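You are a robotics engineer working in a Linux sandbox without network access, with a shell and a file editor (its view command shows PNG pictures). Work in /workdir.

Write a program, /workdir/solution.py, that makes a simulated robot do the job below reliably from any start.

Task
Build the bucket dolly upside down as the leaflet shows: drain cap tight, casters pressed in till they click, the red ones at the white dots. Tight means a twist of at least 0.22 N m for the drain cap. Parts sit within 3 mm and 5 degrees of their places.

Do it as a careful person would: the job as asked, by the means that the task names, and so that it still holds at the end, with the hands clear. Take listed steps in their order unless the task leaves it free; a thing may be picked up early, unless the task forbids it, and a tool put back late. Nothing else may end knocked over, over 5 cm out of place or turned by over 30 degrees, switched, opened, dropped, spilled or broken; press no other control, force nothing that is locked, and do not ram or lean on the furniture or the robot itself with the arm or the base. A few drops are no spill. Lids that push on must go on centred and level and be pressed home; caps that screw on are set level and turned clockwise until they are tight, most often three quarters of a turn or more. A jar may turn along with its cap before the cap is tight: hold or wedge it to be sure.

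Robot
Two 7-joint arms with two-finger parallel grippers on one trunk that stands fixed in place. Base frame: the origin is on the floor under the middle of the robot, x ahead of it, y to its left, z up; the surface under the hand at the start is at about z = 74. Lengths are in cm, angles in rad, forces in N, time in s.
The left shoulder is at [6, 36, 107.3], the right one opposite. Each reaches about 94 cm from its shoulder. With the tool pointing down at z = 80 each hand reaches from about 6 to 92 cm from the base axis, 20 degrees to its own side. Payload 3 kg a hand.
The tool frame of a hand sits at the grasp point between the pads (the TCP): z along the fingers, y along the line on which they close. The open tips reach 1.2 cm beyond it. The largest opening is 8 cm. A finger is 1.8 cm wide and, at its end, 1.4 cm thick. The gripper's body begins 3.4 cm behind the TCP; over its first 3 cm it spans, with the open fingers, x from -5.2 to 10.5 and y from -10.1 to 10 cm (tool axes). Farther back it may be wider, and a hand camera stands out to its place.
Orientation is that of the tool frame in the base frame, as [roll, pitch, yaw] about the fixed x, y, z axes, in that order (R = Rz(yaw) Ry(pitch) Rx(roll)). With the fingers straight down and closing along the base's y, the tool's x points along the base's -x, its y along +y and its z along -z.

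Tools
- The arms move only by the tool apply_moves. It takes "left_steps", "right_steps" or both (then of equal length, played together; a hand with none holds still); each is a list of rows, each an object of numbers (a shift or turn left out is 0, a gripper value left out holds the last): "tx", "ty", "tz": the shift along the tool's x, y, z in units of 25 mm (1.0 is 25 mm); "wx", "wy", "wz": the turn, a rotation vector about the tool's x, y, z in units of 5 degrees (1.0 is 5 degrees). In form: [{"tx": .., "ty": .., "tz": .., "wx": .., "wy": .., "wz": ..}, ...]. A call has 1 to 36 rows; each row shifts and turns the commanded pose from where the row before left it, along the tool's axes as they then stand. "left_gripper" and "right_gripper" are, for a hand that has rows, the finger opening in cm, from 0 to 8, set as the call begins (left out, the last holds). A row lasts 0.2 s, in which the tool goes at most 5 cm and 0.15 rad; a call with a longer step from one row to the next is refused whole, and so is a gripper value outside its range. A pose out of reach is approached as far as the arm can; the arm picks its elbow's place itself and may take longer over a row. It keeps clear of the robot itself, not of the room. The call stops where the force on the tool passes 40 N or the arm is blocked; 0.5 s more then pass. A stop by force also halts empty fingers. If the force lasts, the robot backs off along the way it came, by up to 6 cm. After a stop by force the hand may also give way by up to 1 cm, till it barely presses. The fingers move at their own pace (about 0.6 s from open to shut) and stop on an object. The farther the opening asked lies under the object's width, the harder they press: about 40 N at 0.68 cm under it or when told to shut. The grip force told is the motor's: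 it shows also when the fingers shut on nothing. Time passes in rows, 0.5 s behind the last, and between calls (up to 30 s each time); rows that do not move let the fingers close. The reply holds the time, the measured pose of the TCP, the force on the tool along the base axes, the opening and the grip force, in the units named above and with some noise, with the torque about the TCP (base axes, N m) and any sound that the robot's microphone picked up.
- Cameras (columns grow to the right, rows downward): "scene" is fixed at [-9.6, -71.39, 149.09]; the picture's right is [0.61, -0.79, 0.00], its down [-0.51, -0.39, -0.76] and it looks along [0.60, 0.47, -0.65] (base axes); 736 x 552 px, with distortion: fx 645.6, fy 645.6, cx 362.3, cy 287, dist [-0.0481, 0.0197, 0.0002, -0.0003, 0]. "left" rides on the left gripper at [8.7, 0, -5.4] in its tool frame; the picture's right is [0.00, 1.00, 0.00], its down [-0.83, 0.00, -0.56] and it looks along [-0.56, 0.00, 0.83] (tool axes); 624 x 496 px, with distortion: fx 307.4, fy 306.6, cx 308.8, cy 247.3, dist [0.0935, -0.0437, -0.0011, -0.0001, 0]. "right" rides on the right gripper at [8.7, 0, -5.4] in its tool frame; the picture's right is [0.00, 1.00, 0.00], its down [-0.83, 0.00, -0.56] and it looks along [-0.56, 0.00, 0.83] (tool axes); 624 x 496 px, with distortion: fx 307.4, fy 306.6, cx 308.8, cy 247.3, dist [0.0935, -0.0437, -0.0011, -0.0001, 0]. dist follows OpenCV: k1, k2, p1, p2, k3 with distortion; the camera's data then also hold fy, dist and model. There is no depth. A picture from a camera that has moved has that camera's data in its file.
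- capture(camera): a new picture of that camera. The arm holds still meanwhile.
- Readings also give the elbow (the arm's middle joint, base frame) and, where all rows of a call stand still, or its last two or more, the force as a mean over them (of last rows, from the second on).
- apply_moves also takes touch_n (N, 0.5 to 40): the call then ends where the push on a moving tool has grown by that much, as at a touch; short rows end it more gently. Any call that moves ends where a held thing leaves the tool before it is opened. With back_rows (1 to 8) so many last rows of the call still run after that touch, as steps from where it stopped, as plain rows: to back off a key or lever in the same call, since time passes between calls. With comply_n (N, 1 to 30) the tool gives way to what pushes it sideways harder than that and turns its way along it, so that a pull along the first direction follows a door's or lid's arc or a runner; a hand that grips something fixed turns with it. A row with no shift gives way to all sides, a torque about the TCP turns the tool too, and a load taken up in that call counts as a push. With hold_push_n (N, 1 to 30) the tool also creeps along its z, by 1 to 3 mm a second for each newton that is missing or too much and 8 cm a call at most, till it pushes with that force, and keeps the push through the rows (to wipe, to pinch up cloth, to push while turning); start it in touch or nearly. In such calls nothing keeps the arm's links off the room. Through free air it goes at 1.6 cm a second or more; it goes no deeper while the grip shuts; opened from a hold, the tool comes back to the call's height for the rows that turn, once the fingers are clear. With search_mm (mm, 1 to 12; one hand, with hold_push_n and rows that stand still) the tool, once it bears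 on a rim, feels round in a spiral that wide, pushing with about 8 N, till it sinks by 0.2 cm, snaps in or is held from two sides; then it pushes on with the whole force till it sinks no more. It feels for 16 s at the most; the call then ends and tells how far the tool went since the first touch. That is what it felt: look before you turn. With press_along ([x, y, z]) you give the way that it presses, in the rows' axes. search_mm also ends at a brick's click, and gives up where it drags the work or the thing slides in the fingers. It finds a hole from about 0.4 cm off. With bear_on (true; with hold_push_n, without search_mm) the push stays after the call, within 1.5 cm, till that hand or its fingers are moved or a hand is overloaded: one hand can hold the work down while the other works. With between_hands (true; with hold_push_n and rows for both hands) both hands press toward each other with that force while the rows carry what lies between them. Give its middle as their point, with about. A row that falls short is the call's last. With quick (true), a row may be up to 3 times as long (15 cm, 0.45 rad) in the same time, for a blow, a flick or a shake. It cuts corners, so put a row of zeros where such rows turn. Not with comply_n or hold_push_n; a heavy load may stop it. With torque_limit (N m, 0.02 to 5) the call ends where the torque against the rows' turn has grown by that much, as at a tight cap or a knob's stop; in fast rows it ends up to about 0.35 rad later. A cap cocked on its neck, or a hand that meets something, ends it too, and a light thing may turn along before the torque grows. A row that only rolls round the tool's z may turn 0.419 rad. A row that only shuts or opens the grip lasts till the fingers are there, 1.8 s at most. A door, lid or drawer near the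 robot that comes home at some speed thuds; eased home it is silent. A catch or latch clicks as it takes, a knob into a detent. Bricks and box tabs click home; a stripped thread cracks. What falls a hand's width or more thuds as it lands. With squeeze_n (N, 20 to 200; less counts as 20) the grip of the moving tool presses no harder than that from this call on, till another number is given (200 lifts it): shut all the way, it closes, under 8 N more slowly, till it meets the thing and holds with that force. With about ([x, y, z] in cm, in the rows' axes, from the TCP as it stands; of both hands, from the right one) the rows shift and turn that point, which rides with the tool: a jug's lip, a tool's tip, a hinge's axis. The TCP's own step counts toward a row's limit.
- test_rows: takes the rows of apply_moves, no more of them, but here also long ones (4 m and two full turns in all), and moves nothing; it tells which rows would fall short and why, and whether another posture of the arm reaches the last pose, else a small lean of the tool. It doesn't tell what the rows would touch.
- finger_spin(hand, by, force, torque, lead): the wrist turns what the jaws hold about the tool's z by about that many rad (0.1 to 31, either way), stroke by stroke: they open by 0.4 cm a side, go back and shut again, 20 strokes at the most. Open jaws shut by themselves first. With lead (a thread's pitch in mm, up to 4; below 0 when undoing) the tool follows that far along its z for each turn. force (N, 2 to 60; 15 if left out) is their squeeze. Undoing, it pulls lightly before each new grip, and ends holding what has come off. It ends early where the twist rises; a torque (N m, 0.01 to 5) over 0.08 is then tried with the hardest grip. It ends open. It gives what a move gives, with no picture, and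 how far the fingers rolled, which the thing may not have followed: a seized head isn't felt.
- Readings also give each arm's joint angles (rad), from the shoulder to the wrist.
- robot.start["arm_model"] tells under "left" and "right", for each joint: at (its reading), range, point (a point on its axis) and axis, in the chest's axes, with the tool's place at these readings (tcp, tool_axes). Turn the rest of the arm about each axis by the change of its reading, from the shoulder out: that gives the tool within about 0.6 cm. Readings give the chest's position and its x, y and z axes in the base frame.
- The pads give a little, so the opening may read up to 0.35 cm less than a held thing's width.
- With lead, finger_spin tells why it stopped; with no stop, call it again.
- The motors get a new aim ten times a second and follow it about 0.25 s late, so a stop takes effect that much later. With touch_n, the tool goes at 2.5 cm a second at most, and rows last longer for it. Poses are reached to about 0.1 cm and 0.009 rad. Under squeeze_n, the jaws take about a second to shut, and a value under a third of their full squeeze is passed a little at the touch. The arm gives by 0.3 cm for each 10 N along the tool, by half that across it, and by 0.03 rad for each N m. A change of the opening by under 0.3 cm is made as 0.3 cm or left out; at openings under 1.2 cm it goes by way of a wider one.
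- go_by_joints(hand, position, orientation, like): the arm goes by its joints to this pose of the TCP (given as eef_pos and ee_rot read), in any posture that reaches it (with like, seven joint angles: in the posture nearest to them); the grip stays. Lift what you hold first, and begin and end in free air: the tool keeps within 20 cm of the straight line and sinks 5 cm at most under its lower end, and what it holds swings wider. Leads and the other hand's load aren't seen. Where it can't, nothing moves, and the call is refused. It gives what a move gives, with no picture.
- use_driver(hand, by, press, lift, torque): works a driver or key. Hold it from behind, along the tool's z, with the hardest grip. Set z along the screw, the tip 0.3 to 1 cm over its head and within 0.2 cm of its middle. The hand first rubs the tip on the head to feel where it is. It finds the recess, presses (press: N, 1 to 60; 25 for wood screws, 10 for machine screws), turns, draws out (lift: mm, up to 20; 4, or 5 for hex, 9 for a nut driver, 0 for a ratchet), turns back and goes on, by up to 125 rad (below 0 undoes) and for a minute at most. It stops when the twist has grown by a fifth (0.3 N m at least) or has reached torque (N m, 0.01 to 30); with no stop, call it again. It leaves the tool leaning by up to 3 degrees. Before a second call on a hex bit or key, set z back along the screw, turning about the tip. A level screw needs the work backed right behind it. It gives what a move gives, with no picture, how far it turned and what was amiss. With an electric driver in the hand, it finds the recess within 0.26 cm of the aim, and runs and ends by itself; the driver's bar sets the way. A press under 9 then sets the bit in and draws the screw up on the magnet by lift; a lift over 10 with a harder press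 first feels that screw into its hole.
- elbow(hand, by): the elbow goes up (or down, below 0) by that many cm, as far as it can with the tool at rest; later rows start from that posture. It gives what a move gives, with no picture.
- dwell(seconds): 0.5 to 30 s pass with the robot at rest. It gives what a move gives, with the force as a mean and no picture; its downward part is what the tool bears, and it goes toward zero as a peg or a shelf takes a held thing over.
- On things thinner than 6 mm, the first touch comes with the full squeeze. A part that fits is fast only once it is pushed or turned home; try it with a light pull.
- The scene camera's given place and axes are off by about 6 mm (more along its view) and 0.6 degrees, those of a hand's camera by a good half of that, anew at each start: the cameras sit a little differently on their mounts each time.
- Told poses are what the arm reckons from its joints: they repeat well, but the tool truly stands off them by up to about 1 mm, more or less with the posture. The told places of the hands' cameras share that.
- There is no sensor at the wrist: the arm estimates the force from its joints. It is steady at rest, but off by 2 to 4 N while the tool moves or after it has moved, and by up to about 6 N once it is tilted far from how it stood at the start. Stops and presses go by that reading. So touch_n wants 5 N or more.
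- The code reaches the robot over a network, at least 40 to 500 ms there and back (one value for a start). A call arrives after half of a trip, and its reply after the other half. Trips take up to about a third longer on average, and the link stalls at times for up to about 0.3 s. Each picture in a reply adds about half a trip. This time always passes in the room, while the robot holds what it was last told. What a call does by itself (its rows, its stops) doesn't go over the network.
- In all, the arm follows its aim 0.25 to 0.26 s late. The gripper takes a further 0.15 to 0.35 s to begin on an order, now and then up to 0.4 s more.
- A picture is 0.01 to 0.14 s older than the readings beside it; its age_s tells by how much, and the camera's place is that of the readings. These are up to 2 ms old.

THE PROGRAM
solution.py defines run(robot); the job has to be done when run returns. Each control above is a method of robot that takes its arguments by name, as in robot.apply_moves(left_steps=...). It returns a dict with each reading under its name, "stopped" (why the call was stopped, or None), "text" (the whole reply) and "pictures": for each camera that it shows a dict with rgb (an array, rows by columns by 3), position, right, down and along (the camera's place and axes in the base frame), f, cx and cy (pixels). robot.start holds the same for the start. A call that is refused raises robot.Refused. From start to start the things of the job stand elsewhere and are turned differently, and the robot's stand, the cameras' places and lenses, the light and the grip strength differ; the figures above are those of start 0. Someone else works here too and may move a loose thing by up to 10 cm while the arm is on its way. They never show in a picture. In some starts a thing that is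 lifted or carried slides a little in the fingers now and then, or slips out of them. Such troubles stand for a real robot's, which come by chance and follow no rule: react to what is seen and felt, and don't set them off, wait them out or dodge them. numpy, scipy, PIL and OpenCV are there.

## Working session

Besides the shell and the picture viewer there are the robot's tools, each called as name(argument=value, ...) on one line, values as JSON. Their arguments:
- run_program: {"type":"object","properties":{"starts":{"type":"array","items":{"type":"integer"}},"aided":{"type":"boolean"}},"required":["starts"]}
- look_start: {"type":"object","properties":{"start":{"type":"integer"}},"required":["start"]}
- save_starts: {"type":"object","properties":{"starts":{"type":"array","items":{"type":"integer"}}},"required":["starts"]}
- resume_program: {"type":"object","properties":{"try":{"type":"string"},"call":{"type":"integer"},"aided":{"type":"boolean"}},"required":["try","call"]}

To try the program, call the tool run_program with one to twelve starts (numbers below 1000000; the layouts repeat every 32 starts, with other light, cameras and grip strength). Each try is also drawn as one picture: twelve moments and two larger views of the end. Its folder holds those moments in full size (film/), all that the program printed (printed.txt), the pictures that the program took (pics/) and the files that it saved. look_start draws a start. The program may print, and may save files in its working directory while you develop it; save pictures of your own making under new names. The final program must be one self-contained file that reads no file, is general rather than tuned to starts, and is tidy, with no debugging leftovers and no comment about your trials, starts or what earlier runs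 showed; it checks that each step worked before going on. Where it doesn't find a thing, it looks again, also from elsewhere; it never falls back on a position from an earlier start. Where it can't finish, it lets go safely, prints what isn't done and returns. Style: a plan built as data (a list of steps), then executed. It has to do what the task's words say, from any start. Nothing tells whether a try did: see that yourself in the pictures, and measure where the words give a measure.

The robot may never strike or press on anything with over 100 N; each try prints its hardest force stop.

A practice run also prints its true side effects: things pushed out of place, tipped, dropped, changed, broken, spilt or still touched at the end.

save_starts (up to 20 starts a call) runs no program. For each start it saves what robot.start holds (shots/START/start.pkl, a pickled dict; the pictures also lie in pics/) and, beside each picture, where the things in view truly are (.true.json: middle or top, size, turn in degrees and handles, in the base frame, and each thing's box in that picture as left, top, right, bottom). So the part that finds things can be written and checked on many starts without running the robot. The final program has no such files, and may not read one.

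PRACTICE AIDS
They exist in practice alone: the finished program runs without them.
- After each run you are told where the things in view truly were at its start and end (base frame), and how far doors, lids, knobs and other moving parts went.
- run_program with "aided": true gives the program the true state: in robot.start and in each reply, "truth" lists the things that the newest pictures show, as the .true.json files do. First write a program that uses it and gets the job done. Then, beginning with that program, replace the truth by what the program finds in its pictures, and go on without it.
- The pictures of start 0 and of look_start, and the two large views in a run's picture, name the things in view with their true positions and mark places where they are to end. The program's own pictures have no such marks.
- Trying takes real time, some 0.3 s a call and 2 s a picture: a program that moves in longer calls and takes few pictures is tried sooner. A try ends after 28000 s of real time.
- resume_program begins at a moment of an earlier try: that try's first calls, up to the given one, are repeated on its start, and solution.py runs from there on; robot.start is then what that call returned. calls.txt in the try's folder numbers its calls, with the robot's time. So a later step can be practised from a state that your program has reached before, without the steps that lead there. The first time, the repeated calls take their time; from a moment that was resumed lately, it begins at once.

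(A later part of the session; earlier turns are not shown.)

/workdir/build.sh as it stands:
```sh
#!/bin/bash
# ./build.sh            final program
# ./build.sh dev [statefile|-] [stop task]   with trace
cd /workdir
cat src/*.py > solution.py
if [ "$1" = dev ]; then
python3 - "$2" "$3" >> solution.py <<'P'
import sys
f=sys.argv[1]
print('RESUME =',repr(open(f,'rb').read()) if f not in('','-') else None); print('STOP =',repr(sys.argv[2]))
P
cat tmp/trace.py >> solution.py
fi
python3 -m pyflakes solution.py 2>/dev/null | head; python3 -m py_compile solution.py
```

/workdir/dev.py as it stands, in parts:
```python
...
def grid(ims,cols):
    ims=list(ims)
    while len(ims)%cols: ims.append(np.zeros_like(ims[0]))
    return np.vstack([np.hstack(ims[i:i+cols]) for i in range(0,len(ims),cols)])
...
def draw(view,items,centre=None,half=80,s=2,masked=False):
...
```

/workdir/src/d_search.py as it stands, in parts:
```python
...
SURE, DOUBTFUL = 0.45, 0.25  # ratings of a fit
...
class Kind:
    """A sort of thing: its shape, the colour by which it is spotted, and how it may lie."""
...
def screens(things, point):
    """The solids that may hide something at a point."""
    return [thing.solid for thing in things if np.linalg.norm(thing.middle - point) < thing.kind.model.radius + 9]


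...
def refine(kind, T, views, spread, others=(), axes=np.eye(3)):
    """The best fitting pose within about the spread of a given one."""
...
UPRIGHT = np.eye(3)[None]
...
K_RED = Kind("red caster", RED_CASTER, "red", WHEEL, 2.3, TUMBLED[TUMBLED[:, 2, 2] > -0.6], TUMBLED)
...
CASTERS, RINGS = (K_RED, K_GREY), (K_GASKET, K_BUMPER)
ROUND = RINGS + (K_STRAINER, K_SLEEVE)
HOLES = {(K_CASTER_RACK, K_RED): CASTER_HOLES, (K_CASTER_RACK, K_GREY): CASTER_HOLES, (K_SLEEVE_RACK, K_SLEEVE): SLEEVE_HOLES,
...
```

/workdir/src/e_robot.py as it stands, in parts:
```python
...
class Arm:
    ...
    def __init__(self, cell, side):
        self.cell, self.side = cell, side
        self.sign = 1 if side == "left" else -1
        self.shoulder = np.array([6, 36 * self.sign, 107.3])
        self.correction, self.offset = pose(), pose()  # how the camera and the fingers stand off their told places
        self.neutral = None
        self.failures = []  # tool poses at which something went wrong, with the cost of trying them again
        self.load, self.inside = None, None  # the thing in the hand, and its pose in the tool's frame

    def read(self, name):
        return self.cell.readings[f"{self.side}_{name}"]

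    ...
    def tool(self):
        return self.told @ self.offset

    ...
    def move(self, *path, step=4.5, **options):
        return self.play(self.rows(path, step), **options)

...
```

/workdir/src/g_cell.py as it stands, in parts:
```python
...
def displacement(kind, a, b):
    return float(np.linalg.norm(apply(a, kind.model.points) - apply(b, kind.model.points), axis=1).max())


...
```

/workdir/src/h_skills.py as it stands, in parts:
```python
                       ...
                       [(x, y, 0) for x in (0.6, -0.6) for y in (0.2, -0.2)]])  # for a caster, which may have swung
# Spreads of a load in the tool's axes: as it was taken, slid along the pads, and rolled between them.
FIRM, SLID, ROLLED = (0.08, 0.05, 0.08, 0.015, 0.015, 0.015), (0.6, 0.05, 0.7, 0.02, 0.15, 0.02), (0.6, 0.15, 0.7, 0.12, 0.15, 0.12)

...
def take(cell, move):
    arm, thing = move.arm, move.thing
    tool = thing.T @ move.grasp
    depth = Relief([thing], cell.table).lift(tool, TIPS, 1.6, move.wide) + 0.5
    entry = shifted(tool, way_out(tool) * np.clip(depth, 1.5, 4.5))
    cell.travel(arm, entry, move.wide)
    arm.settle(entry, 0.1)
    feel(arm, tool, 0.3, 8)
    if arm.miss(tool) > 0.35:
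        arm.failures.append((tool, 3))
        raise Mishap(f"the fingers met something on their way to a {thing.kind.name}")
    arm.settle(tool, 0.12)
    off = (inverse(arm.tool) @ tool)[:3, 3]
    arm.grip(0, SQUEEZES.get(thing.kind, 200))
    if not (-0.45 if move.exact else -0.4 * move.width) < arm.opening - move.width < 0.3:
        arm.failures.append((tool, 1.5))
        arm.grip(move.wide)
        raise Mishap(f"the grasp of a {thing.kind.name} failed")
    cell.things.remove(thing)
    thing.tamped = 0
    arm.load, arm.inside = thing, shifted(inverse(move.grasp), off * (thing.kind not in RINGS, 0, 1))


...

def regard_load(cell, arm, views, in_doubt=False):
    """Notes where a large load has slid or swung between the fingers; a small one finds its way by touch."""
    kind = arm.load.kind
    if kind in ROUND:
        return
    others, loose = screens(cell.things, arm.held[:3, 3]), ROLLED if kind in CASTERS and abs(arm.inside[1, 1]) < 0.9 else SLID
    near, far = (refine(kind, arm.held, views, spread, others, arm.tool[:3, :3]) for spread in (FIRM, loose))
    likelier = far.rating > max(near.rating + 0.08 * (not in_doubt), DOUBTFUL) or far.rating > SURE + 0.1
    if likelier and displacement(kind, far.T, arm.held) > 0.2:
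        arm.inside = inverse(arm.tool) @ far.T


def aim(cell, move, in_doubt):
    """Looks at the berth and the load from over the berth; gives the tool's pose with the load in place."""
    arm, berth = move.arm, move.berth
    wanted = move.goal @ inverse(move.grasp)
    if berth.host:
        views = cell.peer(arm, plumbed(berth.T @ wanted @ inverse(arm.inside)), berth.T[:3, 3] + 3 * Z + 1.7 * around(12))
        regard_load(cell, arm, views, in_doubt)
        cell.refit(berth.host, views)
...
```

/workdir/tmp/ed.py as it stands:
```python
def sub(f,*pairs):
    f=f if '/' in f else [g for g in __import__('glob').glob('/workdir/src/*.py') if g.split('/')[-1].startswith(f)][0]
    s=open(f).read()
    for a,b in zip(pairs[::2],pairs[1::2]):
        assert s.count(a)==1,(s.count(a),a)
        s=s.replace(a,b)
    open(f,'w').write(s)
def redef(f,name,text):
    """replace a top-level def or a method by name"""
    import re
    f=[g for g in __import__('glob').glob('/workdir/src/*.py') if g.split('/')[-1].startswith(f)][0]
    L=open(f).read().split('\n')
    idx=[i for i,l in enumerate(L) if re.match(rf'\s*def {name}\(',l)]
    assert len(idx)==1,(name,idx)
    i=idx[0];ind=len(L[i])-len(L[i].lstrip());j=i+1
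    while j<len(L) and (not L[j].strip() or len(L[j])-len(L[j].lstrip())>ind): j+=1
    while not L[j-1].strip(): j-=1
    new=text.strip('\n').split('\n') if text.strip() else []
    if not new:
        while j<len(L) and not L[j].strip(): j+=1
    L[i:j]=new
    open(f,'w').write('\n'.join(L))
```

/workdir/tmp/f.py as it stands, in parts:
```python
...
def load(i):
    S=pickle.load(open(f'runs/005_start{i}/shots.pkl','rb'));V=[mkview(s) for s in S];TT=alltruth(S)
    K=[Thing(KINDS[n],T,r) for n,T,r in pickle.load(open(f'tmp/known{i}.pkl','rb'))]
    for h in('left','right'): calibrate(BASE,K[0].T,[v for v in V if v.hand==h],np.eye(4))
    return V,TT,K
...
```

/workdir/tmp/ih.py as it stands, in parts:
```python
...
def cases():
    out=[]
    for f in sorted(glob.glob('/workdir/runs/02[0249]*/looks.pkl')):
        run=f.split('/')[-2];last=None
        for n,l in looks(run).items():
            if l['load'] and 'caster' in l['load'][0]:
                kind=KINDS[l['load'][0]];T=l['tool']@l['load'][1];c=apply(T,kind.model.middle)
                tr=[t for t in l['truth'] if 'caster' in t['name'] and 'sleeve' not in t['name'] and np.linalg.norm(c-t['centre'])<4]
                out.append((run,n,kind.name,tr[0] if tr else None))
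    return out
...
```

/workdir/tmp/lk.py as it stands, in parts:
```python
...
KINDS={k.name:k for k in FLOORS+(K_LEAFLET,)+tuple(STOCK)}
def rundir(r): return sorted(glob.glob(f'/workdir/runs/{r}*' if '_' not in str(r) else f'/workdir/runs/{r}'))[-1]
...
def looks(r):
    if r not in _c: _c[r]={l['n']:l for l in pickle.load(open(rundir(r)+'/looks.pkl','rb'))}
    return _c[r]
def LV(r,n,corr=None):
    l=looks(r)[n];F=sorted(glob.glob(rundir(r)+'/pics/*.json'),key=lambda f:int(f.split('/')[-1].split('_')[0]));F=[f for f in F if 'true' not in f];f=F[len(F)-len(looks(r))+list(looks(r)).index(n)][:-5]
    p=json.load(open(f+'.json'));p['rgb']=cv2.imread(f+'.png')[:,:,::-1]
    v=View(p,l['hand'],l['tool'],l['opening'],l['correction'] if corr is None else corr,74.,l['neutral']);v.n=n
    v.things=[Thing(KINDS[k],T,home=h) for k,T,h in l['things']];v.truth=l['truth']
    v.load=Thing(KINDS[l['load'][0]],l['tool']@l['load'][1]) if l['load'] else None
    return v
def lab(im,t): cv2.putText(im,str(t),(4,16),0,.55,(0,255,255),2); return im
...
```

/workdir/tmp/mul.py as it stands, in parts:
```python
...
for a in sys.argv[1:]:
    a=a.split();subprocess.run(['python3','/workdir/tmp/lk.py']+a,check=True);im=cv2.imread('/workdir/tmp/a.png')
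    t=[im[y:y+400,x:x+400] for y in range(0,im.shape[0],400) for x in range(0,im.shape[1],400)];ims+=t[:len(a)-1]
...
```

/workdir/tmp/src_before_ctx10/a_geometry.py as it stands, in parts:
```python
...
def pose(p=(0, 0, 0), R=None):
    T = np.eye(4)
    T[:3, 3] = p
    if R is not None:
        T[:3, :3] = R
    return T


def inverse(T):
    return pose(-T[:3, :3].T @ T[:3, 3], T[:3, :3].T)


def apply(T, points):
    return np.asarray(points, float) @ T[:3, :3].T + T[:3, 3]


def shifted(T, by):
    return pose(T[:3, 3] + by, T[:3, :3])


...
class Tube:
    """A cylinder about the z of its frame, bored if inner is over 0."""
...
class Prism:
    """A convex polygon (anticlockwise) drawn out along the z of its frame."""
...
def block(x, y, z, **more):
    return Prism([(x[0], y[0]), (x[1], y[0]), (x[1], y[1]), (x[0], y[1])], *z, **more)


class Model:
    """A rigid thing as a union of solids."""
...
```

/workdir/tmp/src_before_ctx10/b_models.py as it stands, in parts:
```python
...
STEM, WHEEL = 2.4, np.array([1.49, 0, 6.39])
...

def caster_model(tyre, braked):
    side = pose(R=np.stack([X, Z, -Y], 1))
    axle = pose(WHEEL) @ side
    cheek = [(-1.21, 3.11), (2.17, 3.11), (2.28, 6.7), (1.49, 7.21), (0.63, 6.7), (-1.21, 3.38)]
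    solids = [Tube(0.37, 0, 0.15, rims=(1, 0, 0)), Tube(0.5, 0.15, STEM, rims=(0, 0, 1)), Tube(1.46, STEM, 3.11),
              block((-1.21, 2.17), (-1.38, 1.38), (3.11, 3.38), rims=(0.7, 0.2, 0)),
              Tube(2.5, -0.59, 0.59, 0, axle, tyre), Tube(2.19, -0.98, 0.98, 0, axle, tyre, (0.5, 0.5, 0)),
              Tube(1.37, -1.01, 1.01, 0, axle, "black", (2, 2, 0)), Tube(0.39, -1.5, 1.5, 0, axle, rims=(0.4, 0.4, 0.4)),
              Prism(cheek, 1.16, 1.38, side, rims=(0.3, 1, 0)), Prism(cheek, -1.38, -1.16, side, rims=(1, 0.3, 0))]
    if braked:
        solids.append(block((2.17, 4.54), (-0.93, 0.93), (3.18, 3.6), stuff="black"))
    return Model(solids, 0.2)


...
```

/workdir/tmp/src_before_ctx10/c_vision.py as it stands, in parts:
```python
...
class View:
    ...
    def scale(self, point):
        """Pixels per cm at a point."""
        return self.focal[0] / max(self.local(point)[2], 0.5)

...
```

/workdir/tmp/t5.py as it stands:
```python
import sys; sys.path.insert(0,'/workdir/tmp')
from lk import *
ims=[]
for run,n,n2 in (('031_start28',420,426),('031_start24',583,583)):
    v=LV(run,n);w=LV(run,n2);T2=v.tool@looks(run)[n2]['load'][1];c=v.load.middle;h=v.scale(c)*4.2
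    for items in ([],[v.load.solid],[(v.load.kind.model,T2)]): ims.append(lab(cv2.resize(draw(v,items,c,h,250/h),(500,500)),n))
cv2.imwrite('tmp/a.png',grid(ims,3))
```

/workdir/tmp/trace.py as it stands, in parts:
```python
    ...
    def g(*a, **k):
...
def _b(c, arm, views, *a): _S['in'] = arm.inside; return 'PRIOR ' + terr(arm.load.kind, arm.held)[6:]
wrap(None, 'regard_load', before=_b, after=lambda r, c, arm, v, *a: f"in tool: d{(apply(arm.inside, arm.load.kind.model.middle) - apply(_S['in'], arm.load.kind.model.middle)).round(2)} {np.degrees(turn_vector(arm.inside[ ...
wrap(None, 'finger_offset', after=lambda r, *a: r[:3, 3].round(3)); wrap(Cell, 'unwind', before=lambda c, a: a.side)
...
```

View /workdir/tmp/a.png

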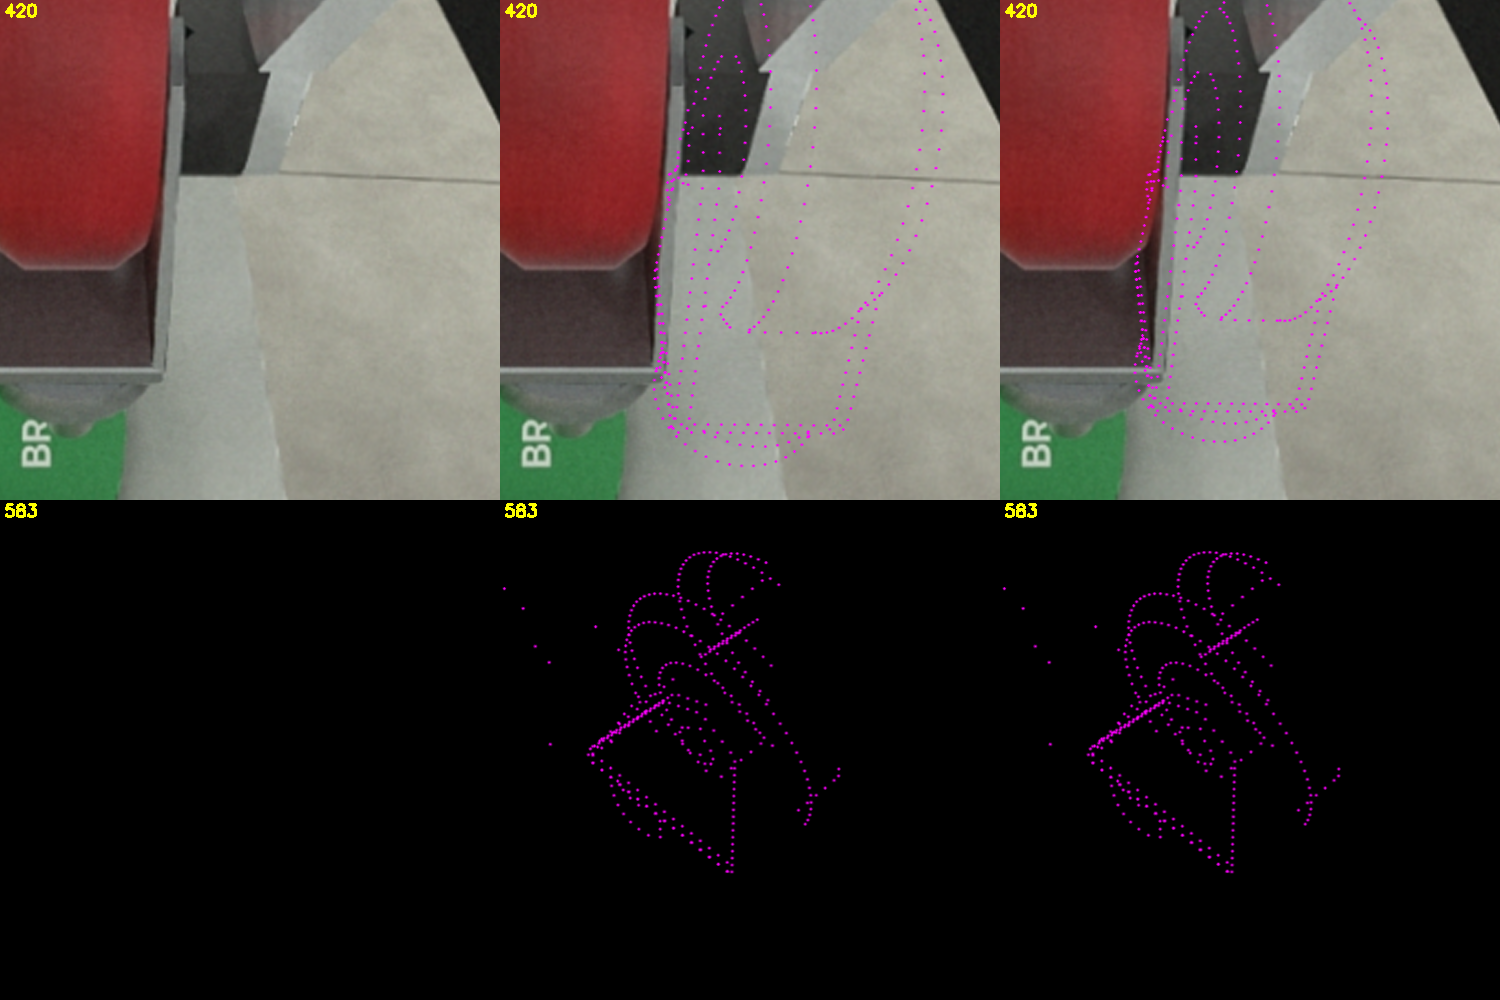

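```bash
cd /workdir; python3 - <<'E'
import sys; sys.path.insert(0,'/workdir/tmp')
from ed import *
sub('/workdir/tmp/lk.py',"f=F[len(F)-len(looks(r))+list","f=F[len(F)-('FINAL' in open(rundir(r)+'/log.txt').read())-len(looks(r))+list")
E
sed -i 's/(500,500)/(420,420)/; s/250\/h/210\/h/' tmp/t5.py; OMP_NUM_THREADS=1 python3 tmp/t5.py
```

```text
(no output)
```

View /workdir/tmp/a.png

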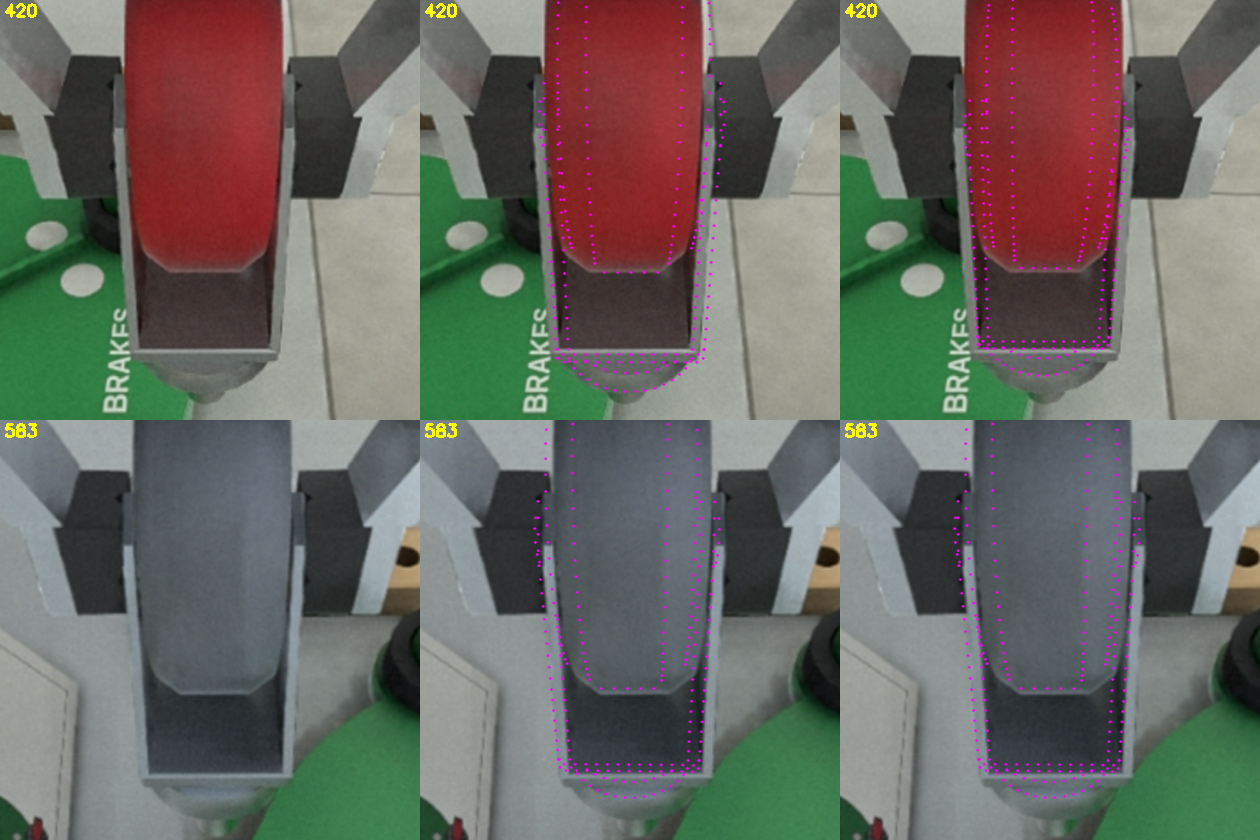

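```bash
cd /workdir; sed -n 76,224p src/a*; cat > tmp/t6.py <<'E'
import sys; sys.path.insert(0,'/workdir/tmp')
from lk import *
ims=[]
for run,n in (('020_start0',413),('020_start0',548),('020_start1',348)):
    v=LV(run,n);c=v.load.middle;h=v.scale(c)*5.5
    for items in ([],[v.load.solid]): ims.append(lab(cv2.resize(draw(v,items,c,h,210/h),(420,420)),n))
cv2.imwrite('tmp/a.png',grid(ims[::2]+ims[1::2],3))
E
OMP_NUM_THREADS=1 python3 tmp/t6.py
```

```text
    """The stretch of t over which start + t * way lies between low and high."""
    way = np.where(np.abs(way) < 1e-9, 1e-9, way)
    a, b = (low - start) / way, (high - start) / way
    return np.minimum(a, b), np.maximum(a, b)


class Tube:
    """A cylinder about the z of its frame, bored if inner is over 0."""

    def __init__(self, outer, low, high, inner=0.0, frame=None, stuff=None, rims=(1, 1, 1)):
        self.outer, self.low, self.high, self.inner = outer, low, high, inner
        self.frame = pose() if frame is None else frame
        self.back = inverse(self.frame)
        self.stuff, self.rims = stuff, rims  # rims: weights of the low rim, the high rim, the sides

    def edges(self, eye, spacing):
        found = []
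        for radius in filter(None, (self.outer, self.inner)):
            ring = around(max(10, int(2 * np.pi * radius / spacing)))
            for height, weight in zip((self.low, self.high), self.rims):
                if weight:
                    found.append((ring * radius + height * Z, np.cross(Z, ring), weight))
        far = np.hypot(eye[0], eye[1])
        if far > self.outer and self.rims[2]:
            count = max(1, int((self.high - self.low) / spacing))
            heights = self.low + (np.arange(count) + 0.5) / count * (self.high - self.low)
            for side in (-1, 1):
                a = np.arctan2(eye[1], eye[0]) + side * np.arccos(self.outer / far)
                foot = self.outer * np.array([np.cos(a), np.sin(a), 0])
                found.append((foot + heights[:, None] * Z, np.tile(Z, (count, 1)), self.rims[2]))
        return found

    def crossed(self, start, way):
        """How long the rays run inside the solid."""
        a = np.maximum(way[:, 0] ** 2 + way[:, 1] ** 2, 1e-12)
        middle = -(start[:, 0] * way[:, 0] + start[:, 1] * way[:, 1]) / a
        closest = start[:, 0] ** 2 + start[:, 1] ** 2 - a * middle ** 2
        first, last = slab(start[:, 2], way[:, 2], self.low + SKIN, self.high - SKIN)
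        first = np.maximum(first, 0)

        def within(radius):
            half = np.sqrt(np.maximum(radius ** 2 - closest, 0) / a)
            return np.maximum(np.minimum(last, middle + half) - np.maximum(first, middle - half), 0)

        return within(self.outer - SKIN) - (within(self.inner + SKIN) if self.inner else 0)

    def distance(self, p):
        r = np.hypot(p[..., 0], p[..., 1])
        side = np.maximum(r - self.outer, self.inner - r) if self.inner else r - self.outer
        return box_distance(side, np.maximum(self.low - p[..., 2], p[..., 2] - self.high))

    def hull(self):
        return np.vstack([around(20) * self.outer + h * Z for h in (self.low, self.high)])

    def surface(self, spacing):
        found = []
        for radius in np.linspace(self.outer, self.inner, 2 + int((self.outer - self.inner) / spacing)):
            ring = around(max(1, int(np.ceil(2 * np.pi * radius / spacing)))) * radius
            steps = int((self.high - self.low) / spacing) if radius == self.outer else 0
            found += [ring + h * Z for h in np.linspace(self.low, self.high, 2 + steps)]
        return np.vstack(found)


class Prism:
    """A convex polygon (anticlockwise) drawn out along the z of its frame."""

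    def __init__(self, corners, low, high, frame=None, stuff=None, rims=(1, 1, 1)):
        self.corners = np.c_[np.array(corners, float), np.zeros(len(corners))]
        self.low, self.high = low, high
        self.frame = pose() if frame is None else frame
        self.back = inverse(self.frame)
        self.stuff, self.rims = stuff, rims
        self.sides = np.roll(self.corners, -1, 0) - self.corners
        self.normals = unit(np.cross(self.sides, Z))
        self.offsets = np.sum(self.normals * self.corners, 1)

    def edges(self, eye, spacing):
        found = []
        for corner, side in zip(self.corners, self.sides):
            lines = ((corner + self.low * Z, side), (corner + self.high * Z, side),
                     (corner + self.low * Z, (self.high - self.low) * Z))
            for (start, way), weight in zip(lines, self.rims):
                count = int(np.linalg.norm(way) / spacing)
                if weight and count:
                    steps = (np.arange(count)[:, None] + 0.5) / count
                    found.append((start + steps * way, np.tile(unit(way), (count, 1)), weight))
        return found

    def crossed(self, start, way):
        first, last = slab(start[:, 2], way[:, 2], self.low + SKIN, self.high - SKIN)
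        enter, leave = slab(start @ self.normals.T, way @ self.normals.T, -1e4, self.offsets - SKIN)
        first = np.maximum(np.maximum(first, 0), enter.max(1))
        return np.maximum(np.minimum(last, leave.min(1)) - first, 0)

    def distance(self, p):
        side = (p @ self.normals.T - self.offsets).max(-1)
        return box_distance(side, np.maximum(self.low - p[..., 2], p[..., 2] - self.high))

    def hull(self):
        return np.vstack([self.corners + h * Z for h in (self.low, self.high)])

    def surface(self, spacing):
        rim = np.vstack([c + s * np.linspace(0, 1, 1 + int(np.linalg.norm(s) / spacing), False)[:, None]
                         for c, s in zip(self.corners, self.sides)])
        low, high = self.corners.min(0), self.corners.max(0)
        face = np.stack(np.meshgrid(*(np.arange(low[i] + spacing / 2, high[i], spacing) for i in (0, 1)), [0]), -1)
        face = face.reshape(-1, 3)
        face = face[(face @ self.normals.T < self.offsets).all(1)]
        heights = np.linspace(self.low, self.high, 2 + int((self.high - self.low) / spacing))
        return np.vstack([rim + h * Z for h in heights] + [face + self.low * Z, face + self.high * Z])


def box_distance(a, b):
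    return np.where((a > 0) & (b > 0), np.hypot(a, b), np.maximum(a, b))


def block(x, y, z, **more):
    return Prism([(x[0], y[0]), (x[1], y[0]), (x[1], y[1]), (x[0], y[1])], *z, **more)


class Model:
    """A rigid thing as a union of solids."""

    def __init__(self, solids, spacing=0.3):
        self.solids, self.spacing = solids, spacing
        self.points = self.surface(2 * spacing)
        self.middle = (self.points.min(0) + self.points.max(0)) / 2
        self.radius = np.linalg.norm(self.points - self.middle, axis=1).max()

    def surface(self, spacing):
        return np.vstack([apply(s.frame, s.surface(spacing)) for s in self.solids])

    def hides(self, points, eye):
        way = unit(eye - points)
        hidden = np.zeros(len(points), bool)
        for s in self.solids:
            hidden |= s.crossed(apply(s.back, points), way @ s.frame[:3, :3]) > SKIN
        return hidden

    def distance(self, points):
        return np.min([s.distance(apply(s.back, points)) for s in self.solids], 0)

    def outline(self, eye, coarse=1.0):
        """Points, tangents and weights of the edges that show from the eye (in the model's frame)."""
        found = [(apply(s.frame, p), t @ s.frame[:3, :3].T, np.full(len(p), w, float))
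                 for s in self.solids for p, t, w in s.edges(apply(s.back, eye), self.spacing * coarse)]
        points, tangents, weights = (np.concatenate(column) for column in zip(*found))
        shown = ~self.hides(points, eye) & (np.abs(np.sum(unit(eye - points) * tangents, 1)) < 0.95)
        return points[shown], tangents[shown], weights[shown]
```

View /workdir/tmp/a.png

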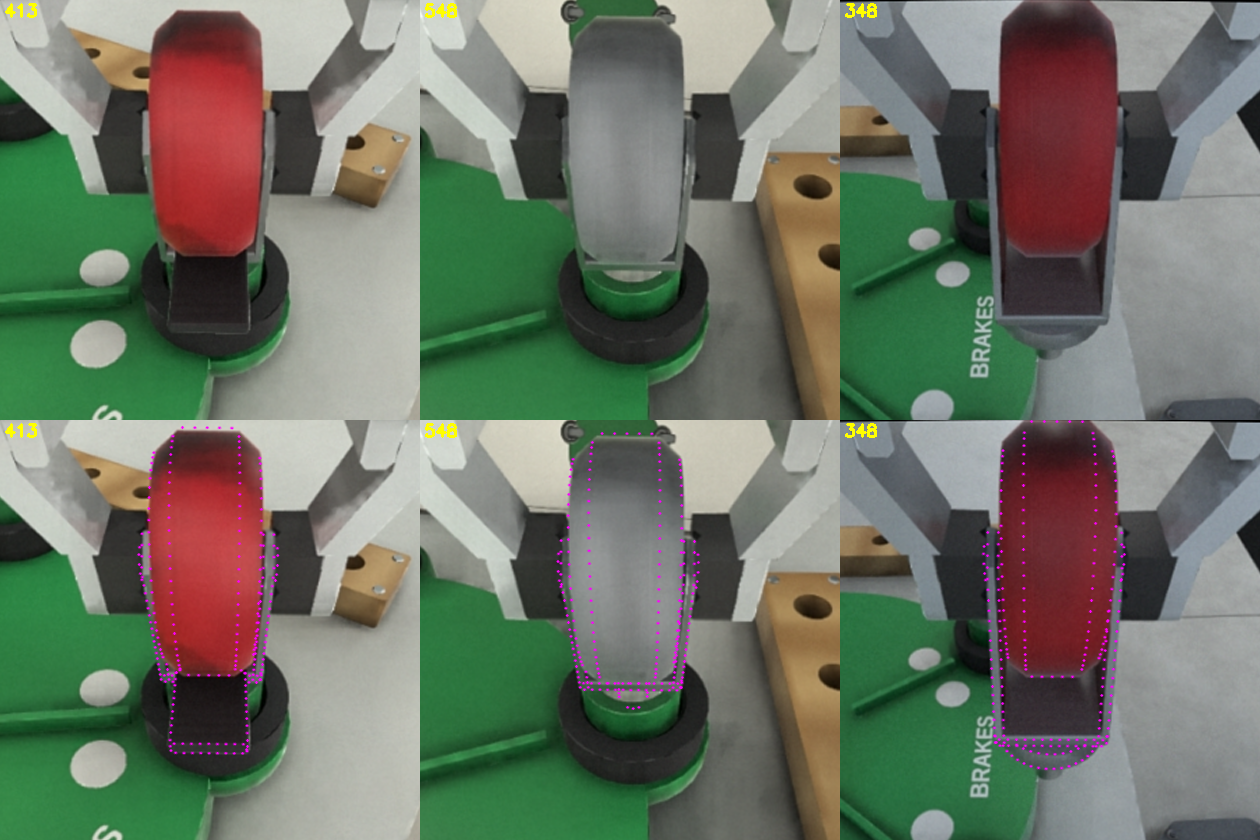

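```bash
cd /workdir; sed -i "s#runs/02\[0249\]\*/looks.pkl')#runs/02[0249]*/looks.pkl')+glob.glob('/workdir/runs/03[01]*/looks.pkl')#" tmp/ih.py; cat > tmp/ih4.py <<'E'
import sys; sys.path.insert(0,'/workdir/tmp')
from ih import *
def cm(tyre, braked, ts=3, inner=1, outer=1, plate=(0.7,1), disc=(1,0,0), side_w=1):
    side = pose(R=np.stack([X, Z, -Y], 1)); axle = pose(WHEEL) @ side
    cheek = [(-1.21, 3.11), (2.17, 3.11), (2.28, 6.7), (1.49, 7.21), (0.63, 6.7), (-1.21, 3.38)]
    solids = [Tube(0.37, 0, 0.15, rims=(1, 0, 0)), Tube(0.5, 0.15, STEM, rims=(0, 0, 1)), Tube(1.46, STEM, 3.11, rims=disc),
              block((-1.21, 2.17), (-1.38, 1.38), (3.11, 3.38), rims=(*plate, 0)),
              Tube(2.5, -0.59, 0.59, 0, axle, tyre,(0,0,ts)), Tube(2.19, -0.98, 0.98, 0, axle, tyre, (side_w, side_w, 0)),
              Prism(cheek, 1.16, 1.38, side, rims=(inner, outer, 0)), Prism(cheek, -1.38, -1.16, side, rims=(outer, inner, 0))]
    if braked: solids.append(block((2.17, 4.54), (-0.93, 0.93), (3.18, 3.6), stuff="black"))
    return Model(solids, 0.2)
def kinds(**k): return {K.name:Kind(K.name,cm(K.stuff,K is K_RED,**k),K.stuff,WHEEL,2.3,UPRIGHT,detail=90) for K in CASTERS}
def ycases():
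    out=[];last=None
    for run,n,k,tr in cases():
        l=looks(run)[n];ins=l['load'][1]
        if abs(ins[1,1])>0.9:
            # first look of a carry only (its prior is that of the grasp)
            prev=[m for m in looks(run) if m<n][-1]
            if looks(run)[prev]['load'] is None: out.append((run,n,k,tr))
    return out
if __name__=='__main__':
    KS=kinds(**eval(f"dict({sys.argv[1]})")) if sys.argv[1]!='old' else KINDS;E=[]
    for run,n,k,tr in ycases():
        v=LV(run,n);t=v.load;ins=looks(run)[n]['load'][1];ax=v.tool[:3,:3];K=KS[k]
        f=refine(K,t.T,[v],(0.6,0.12,0.7,0.02,0.15,0.02),axes=ax);g=refine(K,t.T,[v],(0.08,0.12,0.08,0.015,0.015,0.015),axes=ax)
        tip=(f.T-t.T)[:3,3]@ax;fm=apply(f.T,t.kind.model.middle)
        E.append((*tip,f.rating,g.rating))
        if np.linalg.norm(tip)>0.45: print(run[:3],run[9:],n,k[:3],f"x{ins[0,0]:+.0f} ln{np.degrees(np.arcsin(np.hypot(*ins[:2,2]))):.0f}",f'near {g.rating:.2f} far {f.rating:.2f} tip',tip,*(('prior',(t.middle-tr['centre'])@ax,'fit',(fm-tr['centre'])@ax) if tr else ()))
    E=np.array(E);print(sys.argv[1],len(E),'median',np.median(E,0),'mad',np.median(abs(E-np.median(E,0)),0))
E
(OMP_NUM_THREADS=1 python3 tmp/ih4.py old > tmp/o1.txt &  OMP_NUM_THREADS=1 python3 tmp/ih4.py ts=3 > tmp/o2.txt; wait); cat tmp/o1.txt tmp/o2.txt
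```

```text
020 0 445 gre x+1 ln0 near 0.20 far 0.20 tip [-0.09 -0.28 -0.36]
020 1 421 gre x+1 ln0 near 0.19 far 0.25 tip [-1.32  0.11  0.7 ] prior [0.66 0.03 0.01] fit [0.12 0.15 1.02]
022 5 436 gre x-1 ln0 near 0.42 far 0.43 tip [-0.49  0.04  0.16] prior [-0.32 -0.05 -0.  ] fit [-0.41 -0.01  0.06]
022 9 546 gre x-1 ln0 near 0.39 far 0.40 tip [-0.8  -0.36  0.11] prior [-0.04  0.06  0.01] fit [-0.29 -0.15  0.  ]
024 11 531 gre x-1 ln0 near 0.47 far 0.40 tip [-0.9  -0.11 -0.07]
029 16 505 red x-1 ln0 near 0.24 far 0.41 tip [-1.16 -0.04  1.87] prior [ 0.06  0.03 -1.16] fit [-0.66  0.07  0.59]
030 16 416 red x-1 ln0 near 0.28 far 0.37 tip [-1.36  0.1   0.93] prior [-0.01  0.02  0.05] fit [-0.97 -0.02  0.87]
030 22 461 gre x-1 ln0 near 0.38 far 0.46 tip [-1.14  0.09  0.  ]
030 23 497 red x+1 ln0 near 0.00 far 0.43 tip [0.02 0.06 1.52] prior [-0.16  0.03 -1.58] fit [0.04 0.06 0.01]
031 24 523 gre x-1 ln0 near 0.29 far 0.32 tip [-0.22 -0.01  0.4 ]
old 63 median [ 0.    0.   -0.02  0.42  0.4 ] mad [0.09 0.03 0.07 0.04 0.05]
020 0 445 gre x+1 ln0 near 0.30 far 0.32 tip [-0.58 -0.08 -0.27]
020 1 421 gre x+1 ln0 near 0.27 far 0.43 tip [-1.41  0.18 -0.28] prior [0.66 0.03 0.01] fit [0.42 0.12 0.26]
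020 1 652 gre x+1 ln0 near 0.50 far 0.59 tip [-2.23  0.32 -1.11] prior [ 0.14 -0.09 -0.08] fit [-0.48  0.08 -0.35]
022 5 341 red x-1 ln0 near 0.63 far 0.72 tip [-0.87 -0.17  0.07] prior [ 0.   -0.12  0.04] fit [-0.27 -0.29 -0.05]
022 5 410 gre x+1 ln0 near 0.62 far 0.58 tip [-1.77  0.32 -0.49]
022 5 436 gre x-1 ln0 near 0.58 far 0.63 tip [-0.45  0.06  0.15] prior [-0.32 -0.05 -0.  ] fit [-0.4  -0.01  0.06]
022 7 355 red x-1 ln0 near 0.65 far 0.58 tip [0.49 0.07 0.21] prior [-0.07 -0.02 -0.08] fit [-0.31  0.08  0.46]
024 11 531 gre x-1 ln0 near 0.57 far 0.71 tip [-1.16 -0.02  0.07]
024 14 401 red x-1 ln0 near 0.61 far 0.65 tip [-0.36  0.08 -0.42] prior [0.14 0.08 0.04] fit [ 0.25  0.06 -0.51]
029 16 505 red x-1 ln0 near 0.25 far 0.61 tip [-1.15  0.17  1.1 ] prior [ 0.06  0.03 -1.16] fit [-0.02  0.03 -0.29]
030 23 497 red x+1 ln0 near 0.11 far 0.61 tip [ 1.48 -0.12  1.72] prior [-0.16  0.03 -1.58] fit [ 0.49  0.   -0.06]
ts=3 63 median [-0.02  0.   -0.05  0.62  0.61] mad [0.09 0.04 0.06 0.05 0.04]
```

```bash
cd /workdir; python3 - <<'E'
import sys; sys.path.insert(0,'/workdir/tmp')
from ed import *
redef('b','caster_model','''
def caster_model(tyre, braked, head_on=False):
    """Seen head on, the edges of the tread do not show, and the inner ones of the fork do."""
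    tread, wall, inner, disc = ((0, 0, 3), 1, 1, (1, 0, 0)) if head_on else ((1, 1, 1), 0.5, 0.3, (1, 1, 1))
    side = pose(R=np.stack([X, Z, -Y], 1))
    axle = pose(WHEEL) @ side
    cheek = [(-1.21, 3.11), (2.17, 3.11), (2.28, 6.7), (1.49, 7.21), (0.63, 6.7), (-1.21, 3.38)]
    solids = [Tube(0.37, 0, 0.15, rims=(1, 0, 0)), Tube(0.5, 0.15, STEM, rims=(0, 0, 1)), Tube(1.46, STEM, 3.11, rims=disc),
              block((-1.21, 2.17), (-1.38, 1.38), (3.11, 3.38), rims=(0.7, 1 if head_on else 0.2, 0)),
              Tube(2.5, -0.59, 0.59, 0, axle, tyre, tread), Tube(2.19, -0.98, 0.98, 0, axle, tyre, (wall, wall, 0)),
              Tube(1.37, -1.01, 1.01, 0, axle, "black", (2, 2, 0)), Tube(0.39, -1.5, 1.5, 0, axle, rims=(0.4, 0.4, 0.4)),
              Prism(cheek, 1.16, 1.38, side, rims=(inner, 1, 0)), Prism(cheek, -1.38, -1.16, side, rims=(1, inner, 0))]
    if braked:
        solids.append(block((2.17, 4.54), (-0.93, 0.93), (3.18, 3.6), stuff="black"))
    return Model(solids, 0.2)
''')
sub('d','''ROUND = RINGS +''','''HEAD_ON = {kind: Kind(kind.name, caster_model(kind.stuff, kind is K_RED, True), kind.stuff, WHEEL, 2.3, UPRIGHT, detail=90) for kind in CASTERS}
ROUND = RINGS +''')
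sub('h','''# Spreads of a load in the tool's axes: as it was taken, slid along the pads, and rolled between them.
FIRM, SLID, ROLLED = (0.08, 0.05, 0.08, 0.015, 0.015, 0.015), (0.6, 0.05, 0.7, 0.02, 0.15, 0.02), (0.6, 0.15, 0.7, 0.12, 0.15, 0.12)''',
'''# Spreads of a load in the tool's axes: as it was taken, slid along the pads, swung about them, and rolled between them.
FIRM, SLID = (0.08, 0.12, 0.08, 0.015, 0.015, 0.015), (0.6, 0.12, 0.8, 0.015, 0.015, 0.015)
SWUNG, ROLLED = (0.4, 0.12, 0.5, 0.02, 0.15, 0.02), (0.6, 0.15, 0.7, 0.12, 0.15, 0.12)''')
redef('h','regard_load','''
def regard_load(cell, arm, views, in_doubt=False):
    """Notes where a large load has slid or swung between the fingers; a small one finds its way by touch.

    A caster that is held by its axle shows little of a swing, so the plainer account of its pose is favoured.
    """
    kind = arm.load.kind
    if kind in ROUND:
        return
    if kind in CASTERS and abs(arm.inside[1, 1]) < 0.9:
        accounts = {FIRM: 0, ROLLED: 0}
    else:
        kind, accounts = HEAD_ON.get(kind, kind), {FIRM: 0.12, SLID: 0.06, SWUNG: 0}
    others = screens(cell.things, arm.held[:3, 3])
    fits = {spread: refine(kind, arm.held, views, spread, others, arm.tool[:3, :3]) for spread in accounts}
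    found = fits[max(fits, key=lambda spread: fits[spread].rating + accounts[spread] * (0.3 if in_doubt else 1))]
    if found.rating > DOUBTFUL and displacement(kind, found.T, arm.held) > 0.25:
        arm.inside = inverse(arm.tool) @ found.T
''')
E
./build.sh dev; cat > tmp/ih5.py <<'E'
import sys; sys.path.insert(0,'/workdir/tmp')
from ih4 import *
from types import SimpleNamespace as NS
class A:
    held=property(lambda s:s.tool@s.inside)
N=0
for i,(run,n,k,tr) in enumerate(cases()):
    if i%2!=int(sys.argv[1]): continue
    v=LV(run,n);t=v.load;ins=looks(run)[n]['load'][1];ax=v.tool[:3,:3];a=A();a.tool,a.inside,a.load=v.tool,ins,t
    if abs(ins[1,1])<0.9: continue
    first=looks(run)[[m for m in looks(run) if m<n][-1]]['load'] is None
    regard_load(NS(things=v.things),a,[v]);N+=1
    tip=(a.held-t.T)[:3,3]@ax;fm=apply(a.held,t.kind.model.middle)
    if np.linalg.norm(tip)>0.33 or tr and np.linalg.norm(fm-tr['centre'])>0.35: print(run[:3],run[9:],n,k[:3],'first' if first else '     ',f"x{ins[0,0]:+.0f}",'tip',tip,*(('prior',(t.middle-tr['centre'])@ax,'fit',(fm-tr['centre'])@ax) if tr else ()))
print(N)
E
(OMP_NUM_THREADS=1 python3 tmp/ih5.py 0 > tmp/o1.txt &  OMP_NUM_THREADS=1 python3 tmp/ih5.py 1 > tmp/o2.txt; wait); cat tmp/o1.txt tmp/o2.txt | sort
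```

```text
020 1 348 red first x-1 tip [ 0.29  0.02 -0.33] prior [ 0.02  0.08 -0.07] fit [ 0.24  0.08 -0.38]
020 1 421 gre first x+1 tip [-0.32  0.16  0.01] prior [0.66 0.03 0.01] fit [0.36 0.15 0.03]
020 1 467 gre       x+1 tip [-0.65 -0.    0.38] prior [ 0.69 -0.05 -0.41] fit [0.71 0.05 0.22]
020 1 602 gre first x-1 tip [ 0.24 -0.03 -0.25] prior [-0.2   0.01 -0.05] fit [-0.07 -0.   -0.27]
020 3 412 gre first x-1 tip [ 0.36 -0.02 -0.18] prior [-0.22  0.05 -0.03] fit [-0.06  0.07 -0.14]
022 5 436 gre first x-1 tip [-0.51  0.24  0.15] prior [-0.32 -0.05 -0.  ] fit [-0.41  0.01  0.05]
022 5 482 gre       x-1 tip [0. 0. 0.] prior [-0.35 -0.08 -0.06] fit [-0.35 -0.08 -0.06]
022 7 355 red first x-1 tip [-0.25 -0.03  0.25] prior [-0.07 -0.02 -0.08] fit [-0.24  0.03  0.14]
024 15 485 gre first x-1 tip [ 0.28 -0.14 -0.37] prior [-0.11 -0.04  0.13] fit [ 0.08 -0.17 -0.15]
029 16 505 red first x-1 tip [-1.04  0.04  1.28] prior [ 0.06  0.03 -1.16] fit [-0.28  0.01 -0.06]
030 16 490 gre first x-1 tip [-0.27  0.07 -0.25]
030 23 497 red first x+1 tip [ 0.17 -0.26  1.44] prior [-0.16  0.03 -1.58] fit [ 0.13 -0.05 -0.08]
030 23 565 gre first x-1 tip [ 0.31  0.15 -0.18] prior [-0.03  0.09 -0.03] fit [ 0.15  0.22 -0.17]
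031 24 553 gre       x-1 tip [ 0.28 -0.22 -0.14]
031 28 426 red       x-1 tip [ 0.1  -0.26  0.06] prior [-0.93  0.2   0.8 ] fit [-0.88  0.14  0.88]
031 28 432 red       x-1 tip [ 0.07 -0.05 -0.26] prior [-0.94  0.19  0.7 ] fit [-0.73  0.13  0.4 ]
031 29 597 gre       x+1 tip [ 0.28  0.02 -0.17] prior [-0.05  0.03 -0.08] fit [ 0.05 -0.01 -0.14]
41
47
```

```bash
cd /workdir; python3 - <<'E'
import sys; sys.path.insert(0,'/workdir/tmp')
from ed import *
redef('h','regard_load','''
def regard_load(cell, arm, views, in_doubt=False):
    """Notes where a large load has slid or swung between the fingers; a small one finds its way by touch.

    A caster that is held by its axle shows little of a swing, so the plainer accounts of its pose are favoured.
    """
    kind, others = arm.load.kind, screens(cell.things, arm.held[:3, 3])
    if kind in ROUND:
        return
    if kind in CASTERS and abs(arm.inside[1, 1]) < 0.9:
        accounts = [(arm.inside, ROLLED, 0)]
    else:
        kind, accounts = HEAD_ON.get(kind, kind), [(arm.taken, FIRM, 0.12), (arm.taken, SLID, 0.06), (arm.inside, SWUNG, 0)]
    fits = [refine(kind, arm.tool @ inside, views, spread, others, arm.tool[:3, :3]) for inside, spread, _ in accounts]
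    best = np.argmax([found.rating + favour * (0.3 if in_doubt else 1) for found, (_, _, favour) in zip(fits, accounts)])
    if fits[best].rating > DOUBTFUL:
        arm.inside = arm.taken if accounts[best][1] is FIRM else inverse(arm.tool) @ fits[best].T
''')
sub('h','''    arm.load, arm.inside = thing, shifted(inverse(move.grasp), off * (thing.kind not in RINGS, 0, 1))''',
'''    arm.load, arm.taken = thing, shifted(inverse(move.grasp), off * (thing.kind not in RINGS, 0, 1))
    arm.inside = arm.taken''')
sub('e','''        self.load, self.inside = None, None  # the thing in the hand, and its pose in the tool's frame''',
'''        self.load = None  # the thing in the hand
        self.taken = self.inside = None  # its pose in the tool's frame, as it was taken and as it is now''')
sub('/workdir/tmp/ih5.py',"    regard_load(NS(things=v.things),a,[v]);","""    m=n
    for q in sorted(looks(run),reverse=True):
        if q<n:
            if looks(run)[q]['load'] is None: break
            m=q
    a.taken=looks(run)[m]['load'][1]
    regard_load(NS(things=v.things),a,[v],m!=n and run[:3]>'02z' and n-m>3 and v.tool[2,3]>88);""")
E
./build.sh dev; (OMP_NUM_THREADS=1 python3 tmp/ih5.py 0 > tmp/o1.txt &  OMP_NUM_THREADS=1 python3 tmp/ih5.py 1 > tmp/o2.txt; wait); cat tmp/o1.txt tmp/o2.txt | sort
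```

```text
020 1 348 red first x-1 tip [ 0.29  0.02 -0.33] prior [ 0.02  0.08 -0.07] fit [ 0.24  0.08 -0.38]
020 1 421 gre first x+1 tip [0. 0. 0.] prior [0.66 0.03 0.01] fit [0.66 0.03 0.01]
020 1 467 gre       x+1 tip [-0.65 -0.    0.38] prior [ 0.69 -0.05 -0.41] fit [0.71 0.05 0.22]
020 1 602 gre first x-1 tip [ 0.24 -0.03 -0.25] prior [-0.2   0.01 -0.05] fit [-0.07 -0.   -0.27]
022 5 436 gre first x-1 tip [-0.51  0.24  0.15] prior [-0.32 -0.05 -0.  ] fit [-0.41  0.01  0.05]
022 5 482 gre       x-1 tip [0. 0. 0.] prior [-0.35 -0.08 -0.06] fit [-0.35 -0.08 -0.06]
024 15 485 gre first x-1 tip [ 0.28 -0.14 -0.37] prior [-0.11 -0.04  0.13] fit [ 0.08 -0.17 -0.15]
029 16 505 red first x-1 tip [-1.04  0.04  1.28] prior [ 0.06  0.03 -1.16] fit [-0.28  0.01 -0.06]
030 16 490 gre first x-1 tip [-0.27  0.07 -0.25]
030 23 497 red first x+1 tip [ 0.17 -0.26  1.44] prior [-0.16  0.03 -1.58] fit [ 0.13 -0.05 -0.08]
031 24 553 gre       x-1 tip [ 0.31  0.13 -0.16]
031 24 583 gre       x-1 tip [ 0.36  0.11 -0.15]
031 28 426 red       x-1 tip [ 0.93 -0.27 -0.83] prior [-0.93  0.2   0.8 ] fit [-0.05  0.04 -0.02]
031 28 432 red       x-1 tip [ 1.26 -0.24 -0.85] prior [-0.94  0.19  0.7 ] fit [-0.07  0.05 -0.04]
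41
47
```

```bash
cd /workdir; cat > tmp/t7.py <<'E'
import sys; sys.path.insert(0,'/workdir/tmp')
from ih4 import *
ims=[]
for run,n in (('029_start16',505),('020_start1',348),('024_start11',531)):
    v=LV(run,n);K=HEAD_ON[v.load.kind];c=v.load.middle+0*Z;h=v.scale(c)*5.5;ax=v.tool[:3,:3]
    F=[refine(K,v.load.T,[v],s,axes=ax) for s in (FIRM,SLID,SWUNG)]
    print(run,[(round(f.rating,2),((f.T-v.load.T)[:3,3]@ax).round(2)) for f in F])
    for f in F[1:]: ims.append(lab(cv2.resize(draw(v,[f.solid],c,h,250/h),(500,500))[:,100:400],n))
cv2.imwrite('tmp/a.png',np.hstack(ims))
E
OMP_NUM_THREADS=1 python3 tmp/t7.py
```

```text
029_start16 [(np.float64(0.22), array([-0.26, -0.24,  0.13])), (np.float64(0.44), array([-0.21, -0.09,  1.52])), (np.float64(0.6), array([-1.04,  0.04,  1.28]))]
020_start1 [(np.float64(0.58), array([ 0.17, -0.03, -0.13])), (np.float64(0.67), array([ 0.29,  0.02, -0.33])), (np.float64(0.63), array([ 0.08, -0.04, -0.12]))]
024_start11 [(np.float64(0.56), array([-0.06, -0.14, -0.08])), (np.float64(0.65), array([-0.04, -0.12, -0.09])), (np.float64(0.53), array([-2.66, -0.18, -0.01]))]
```

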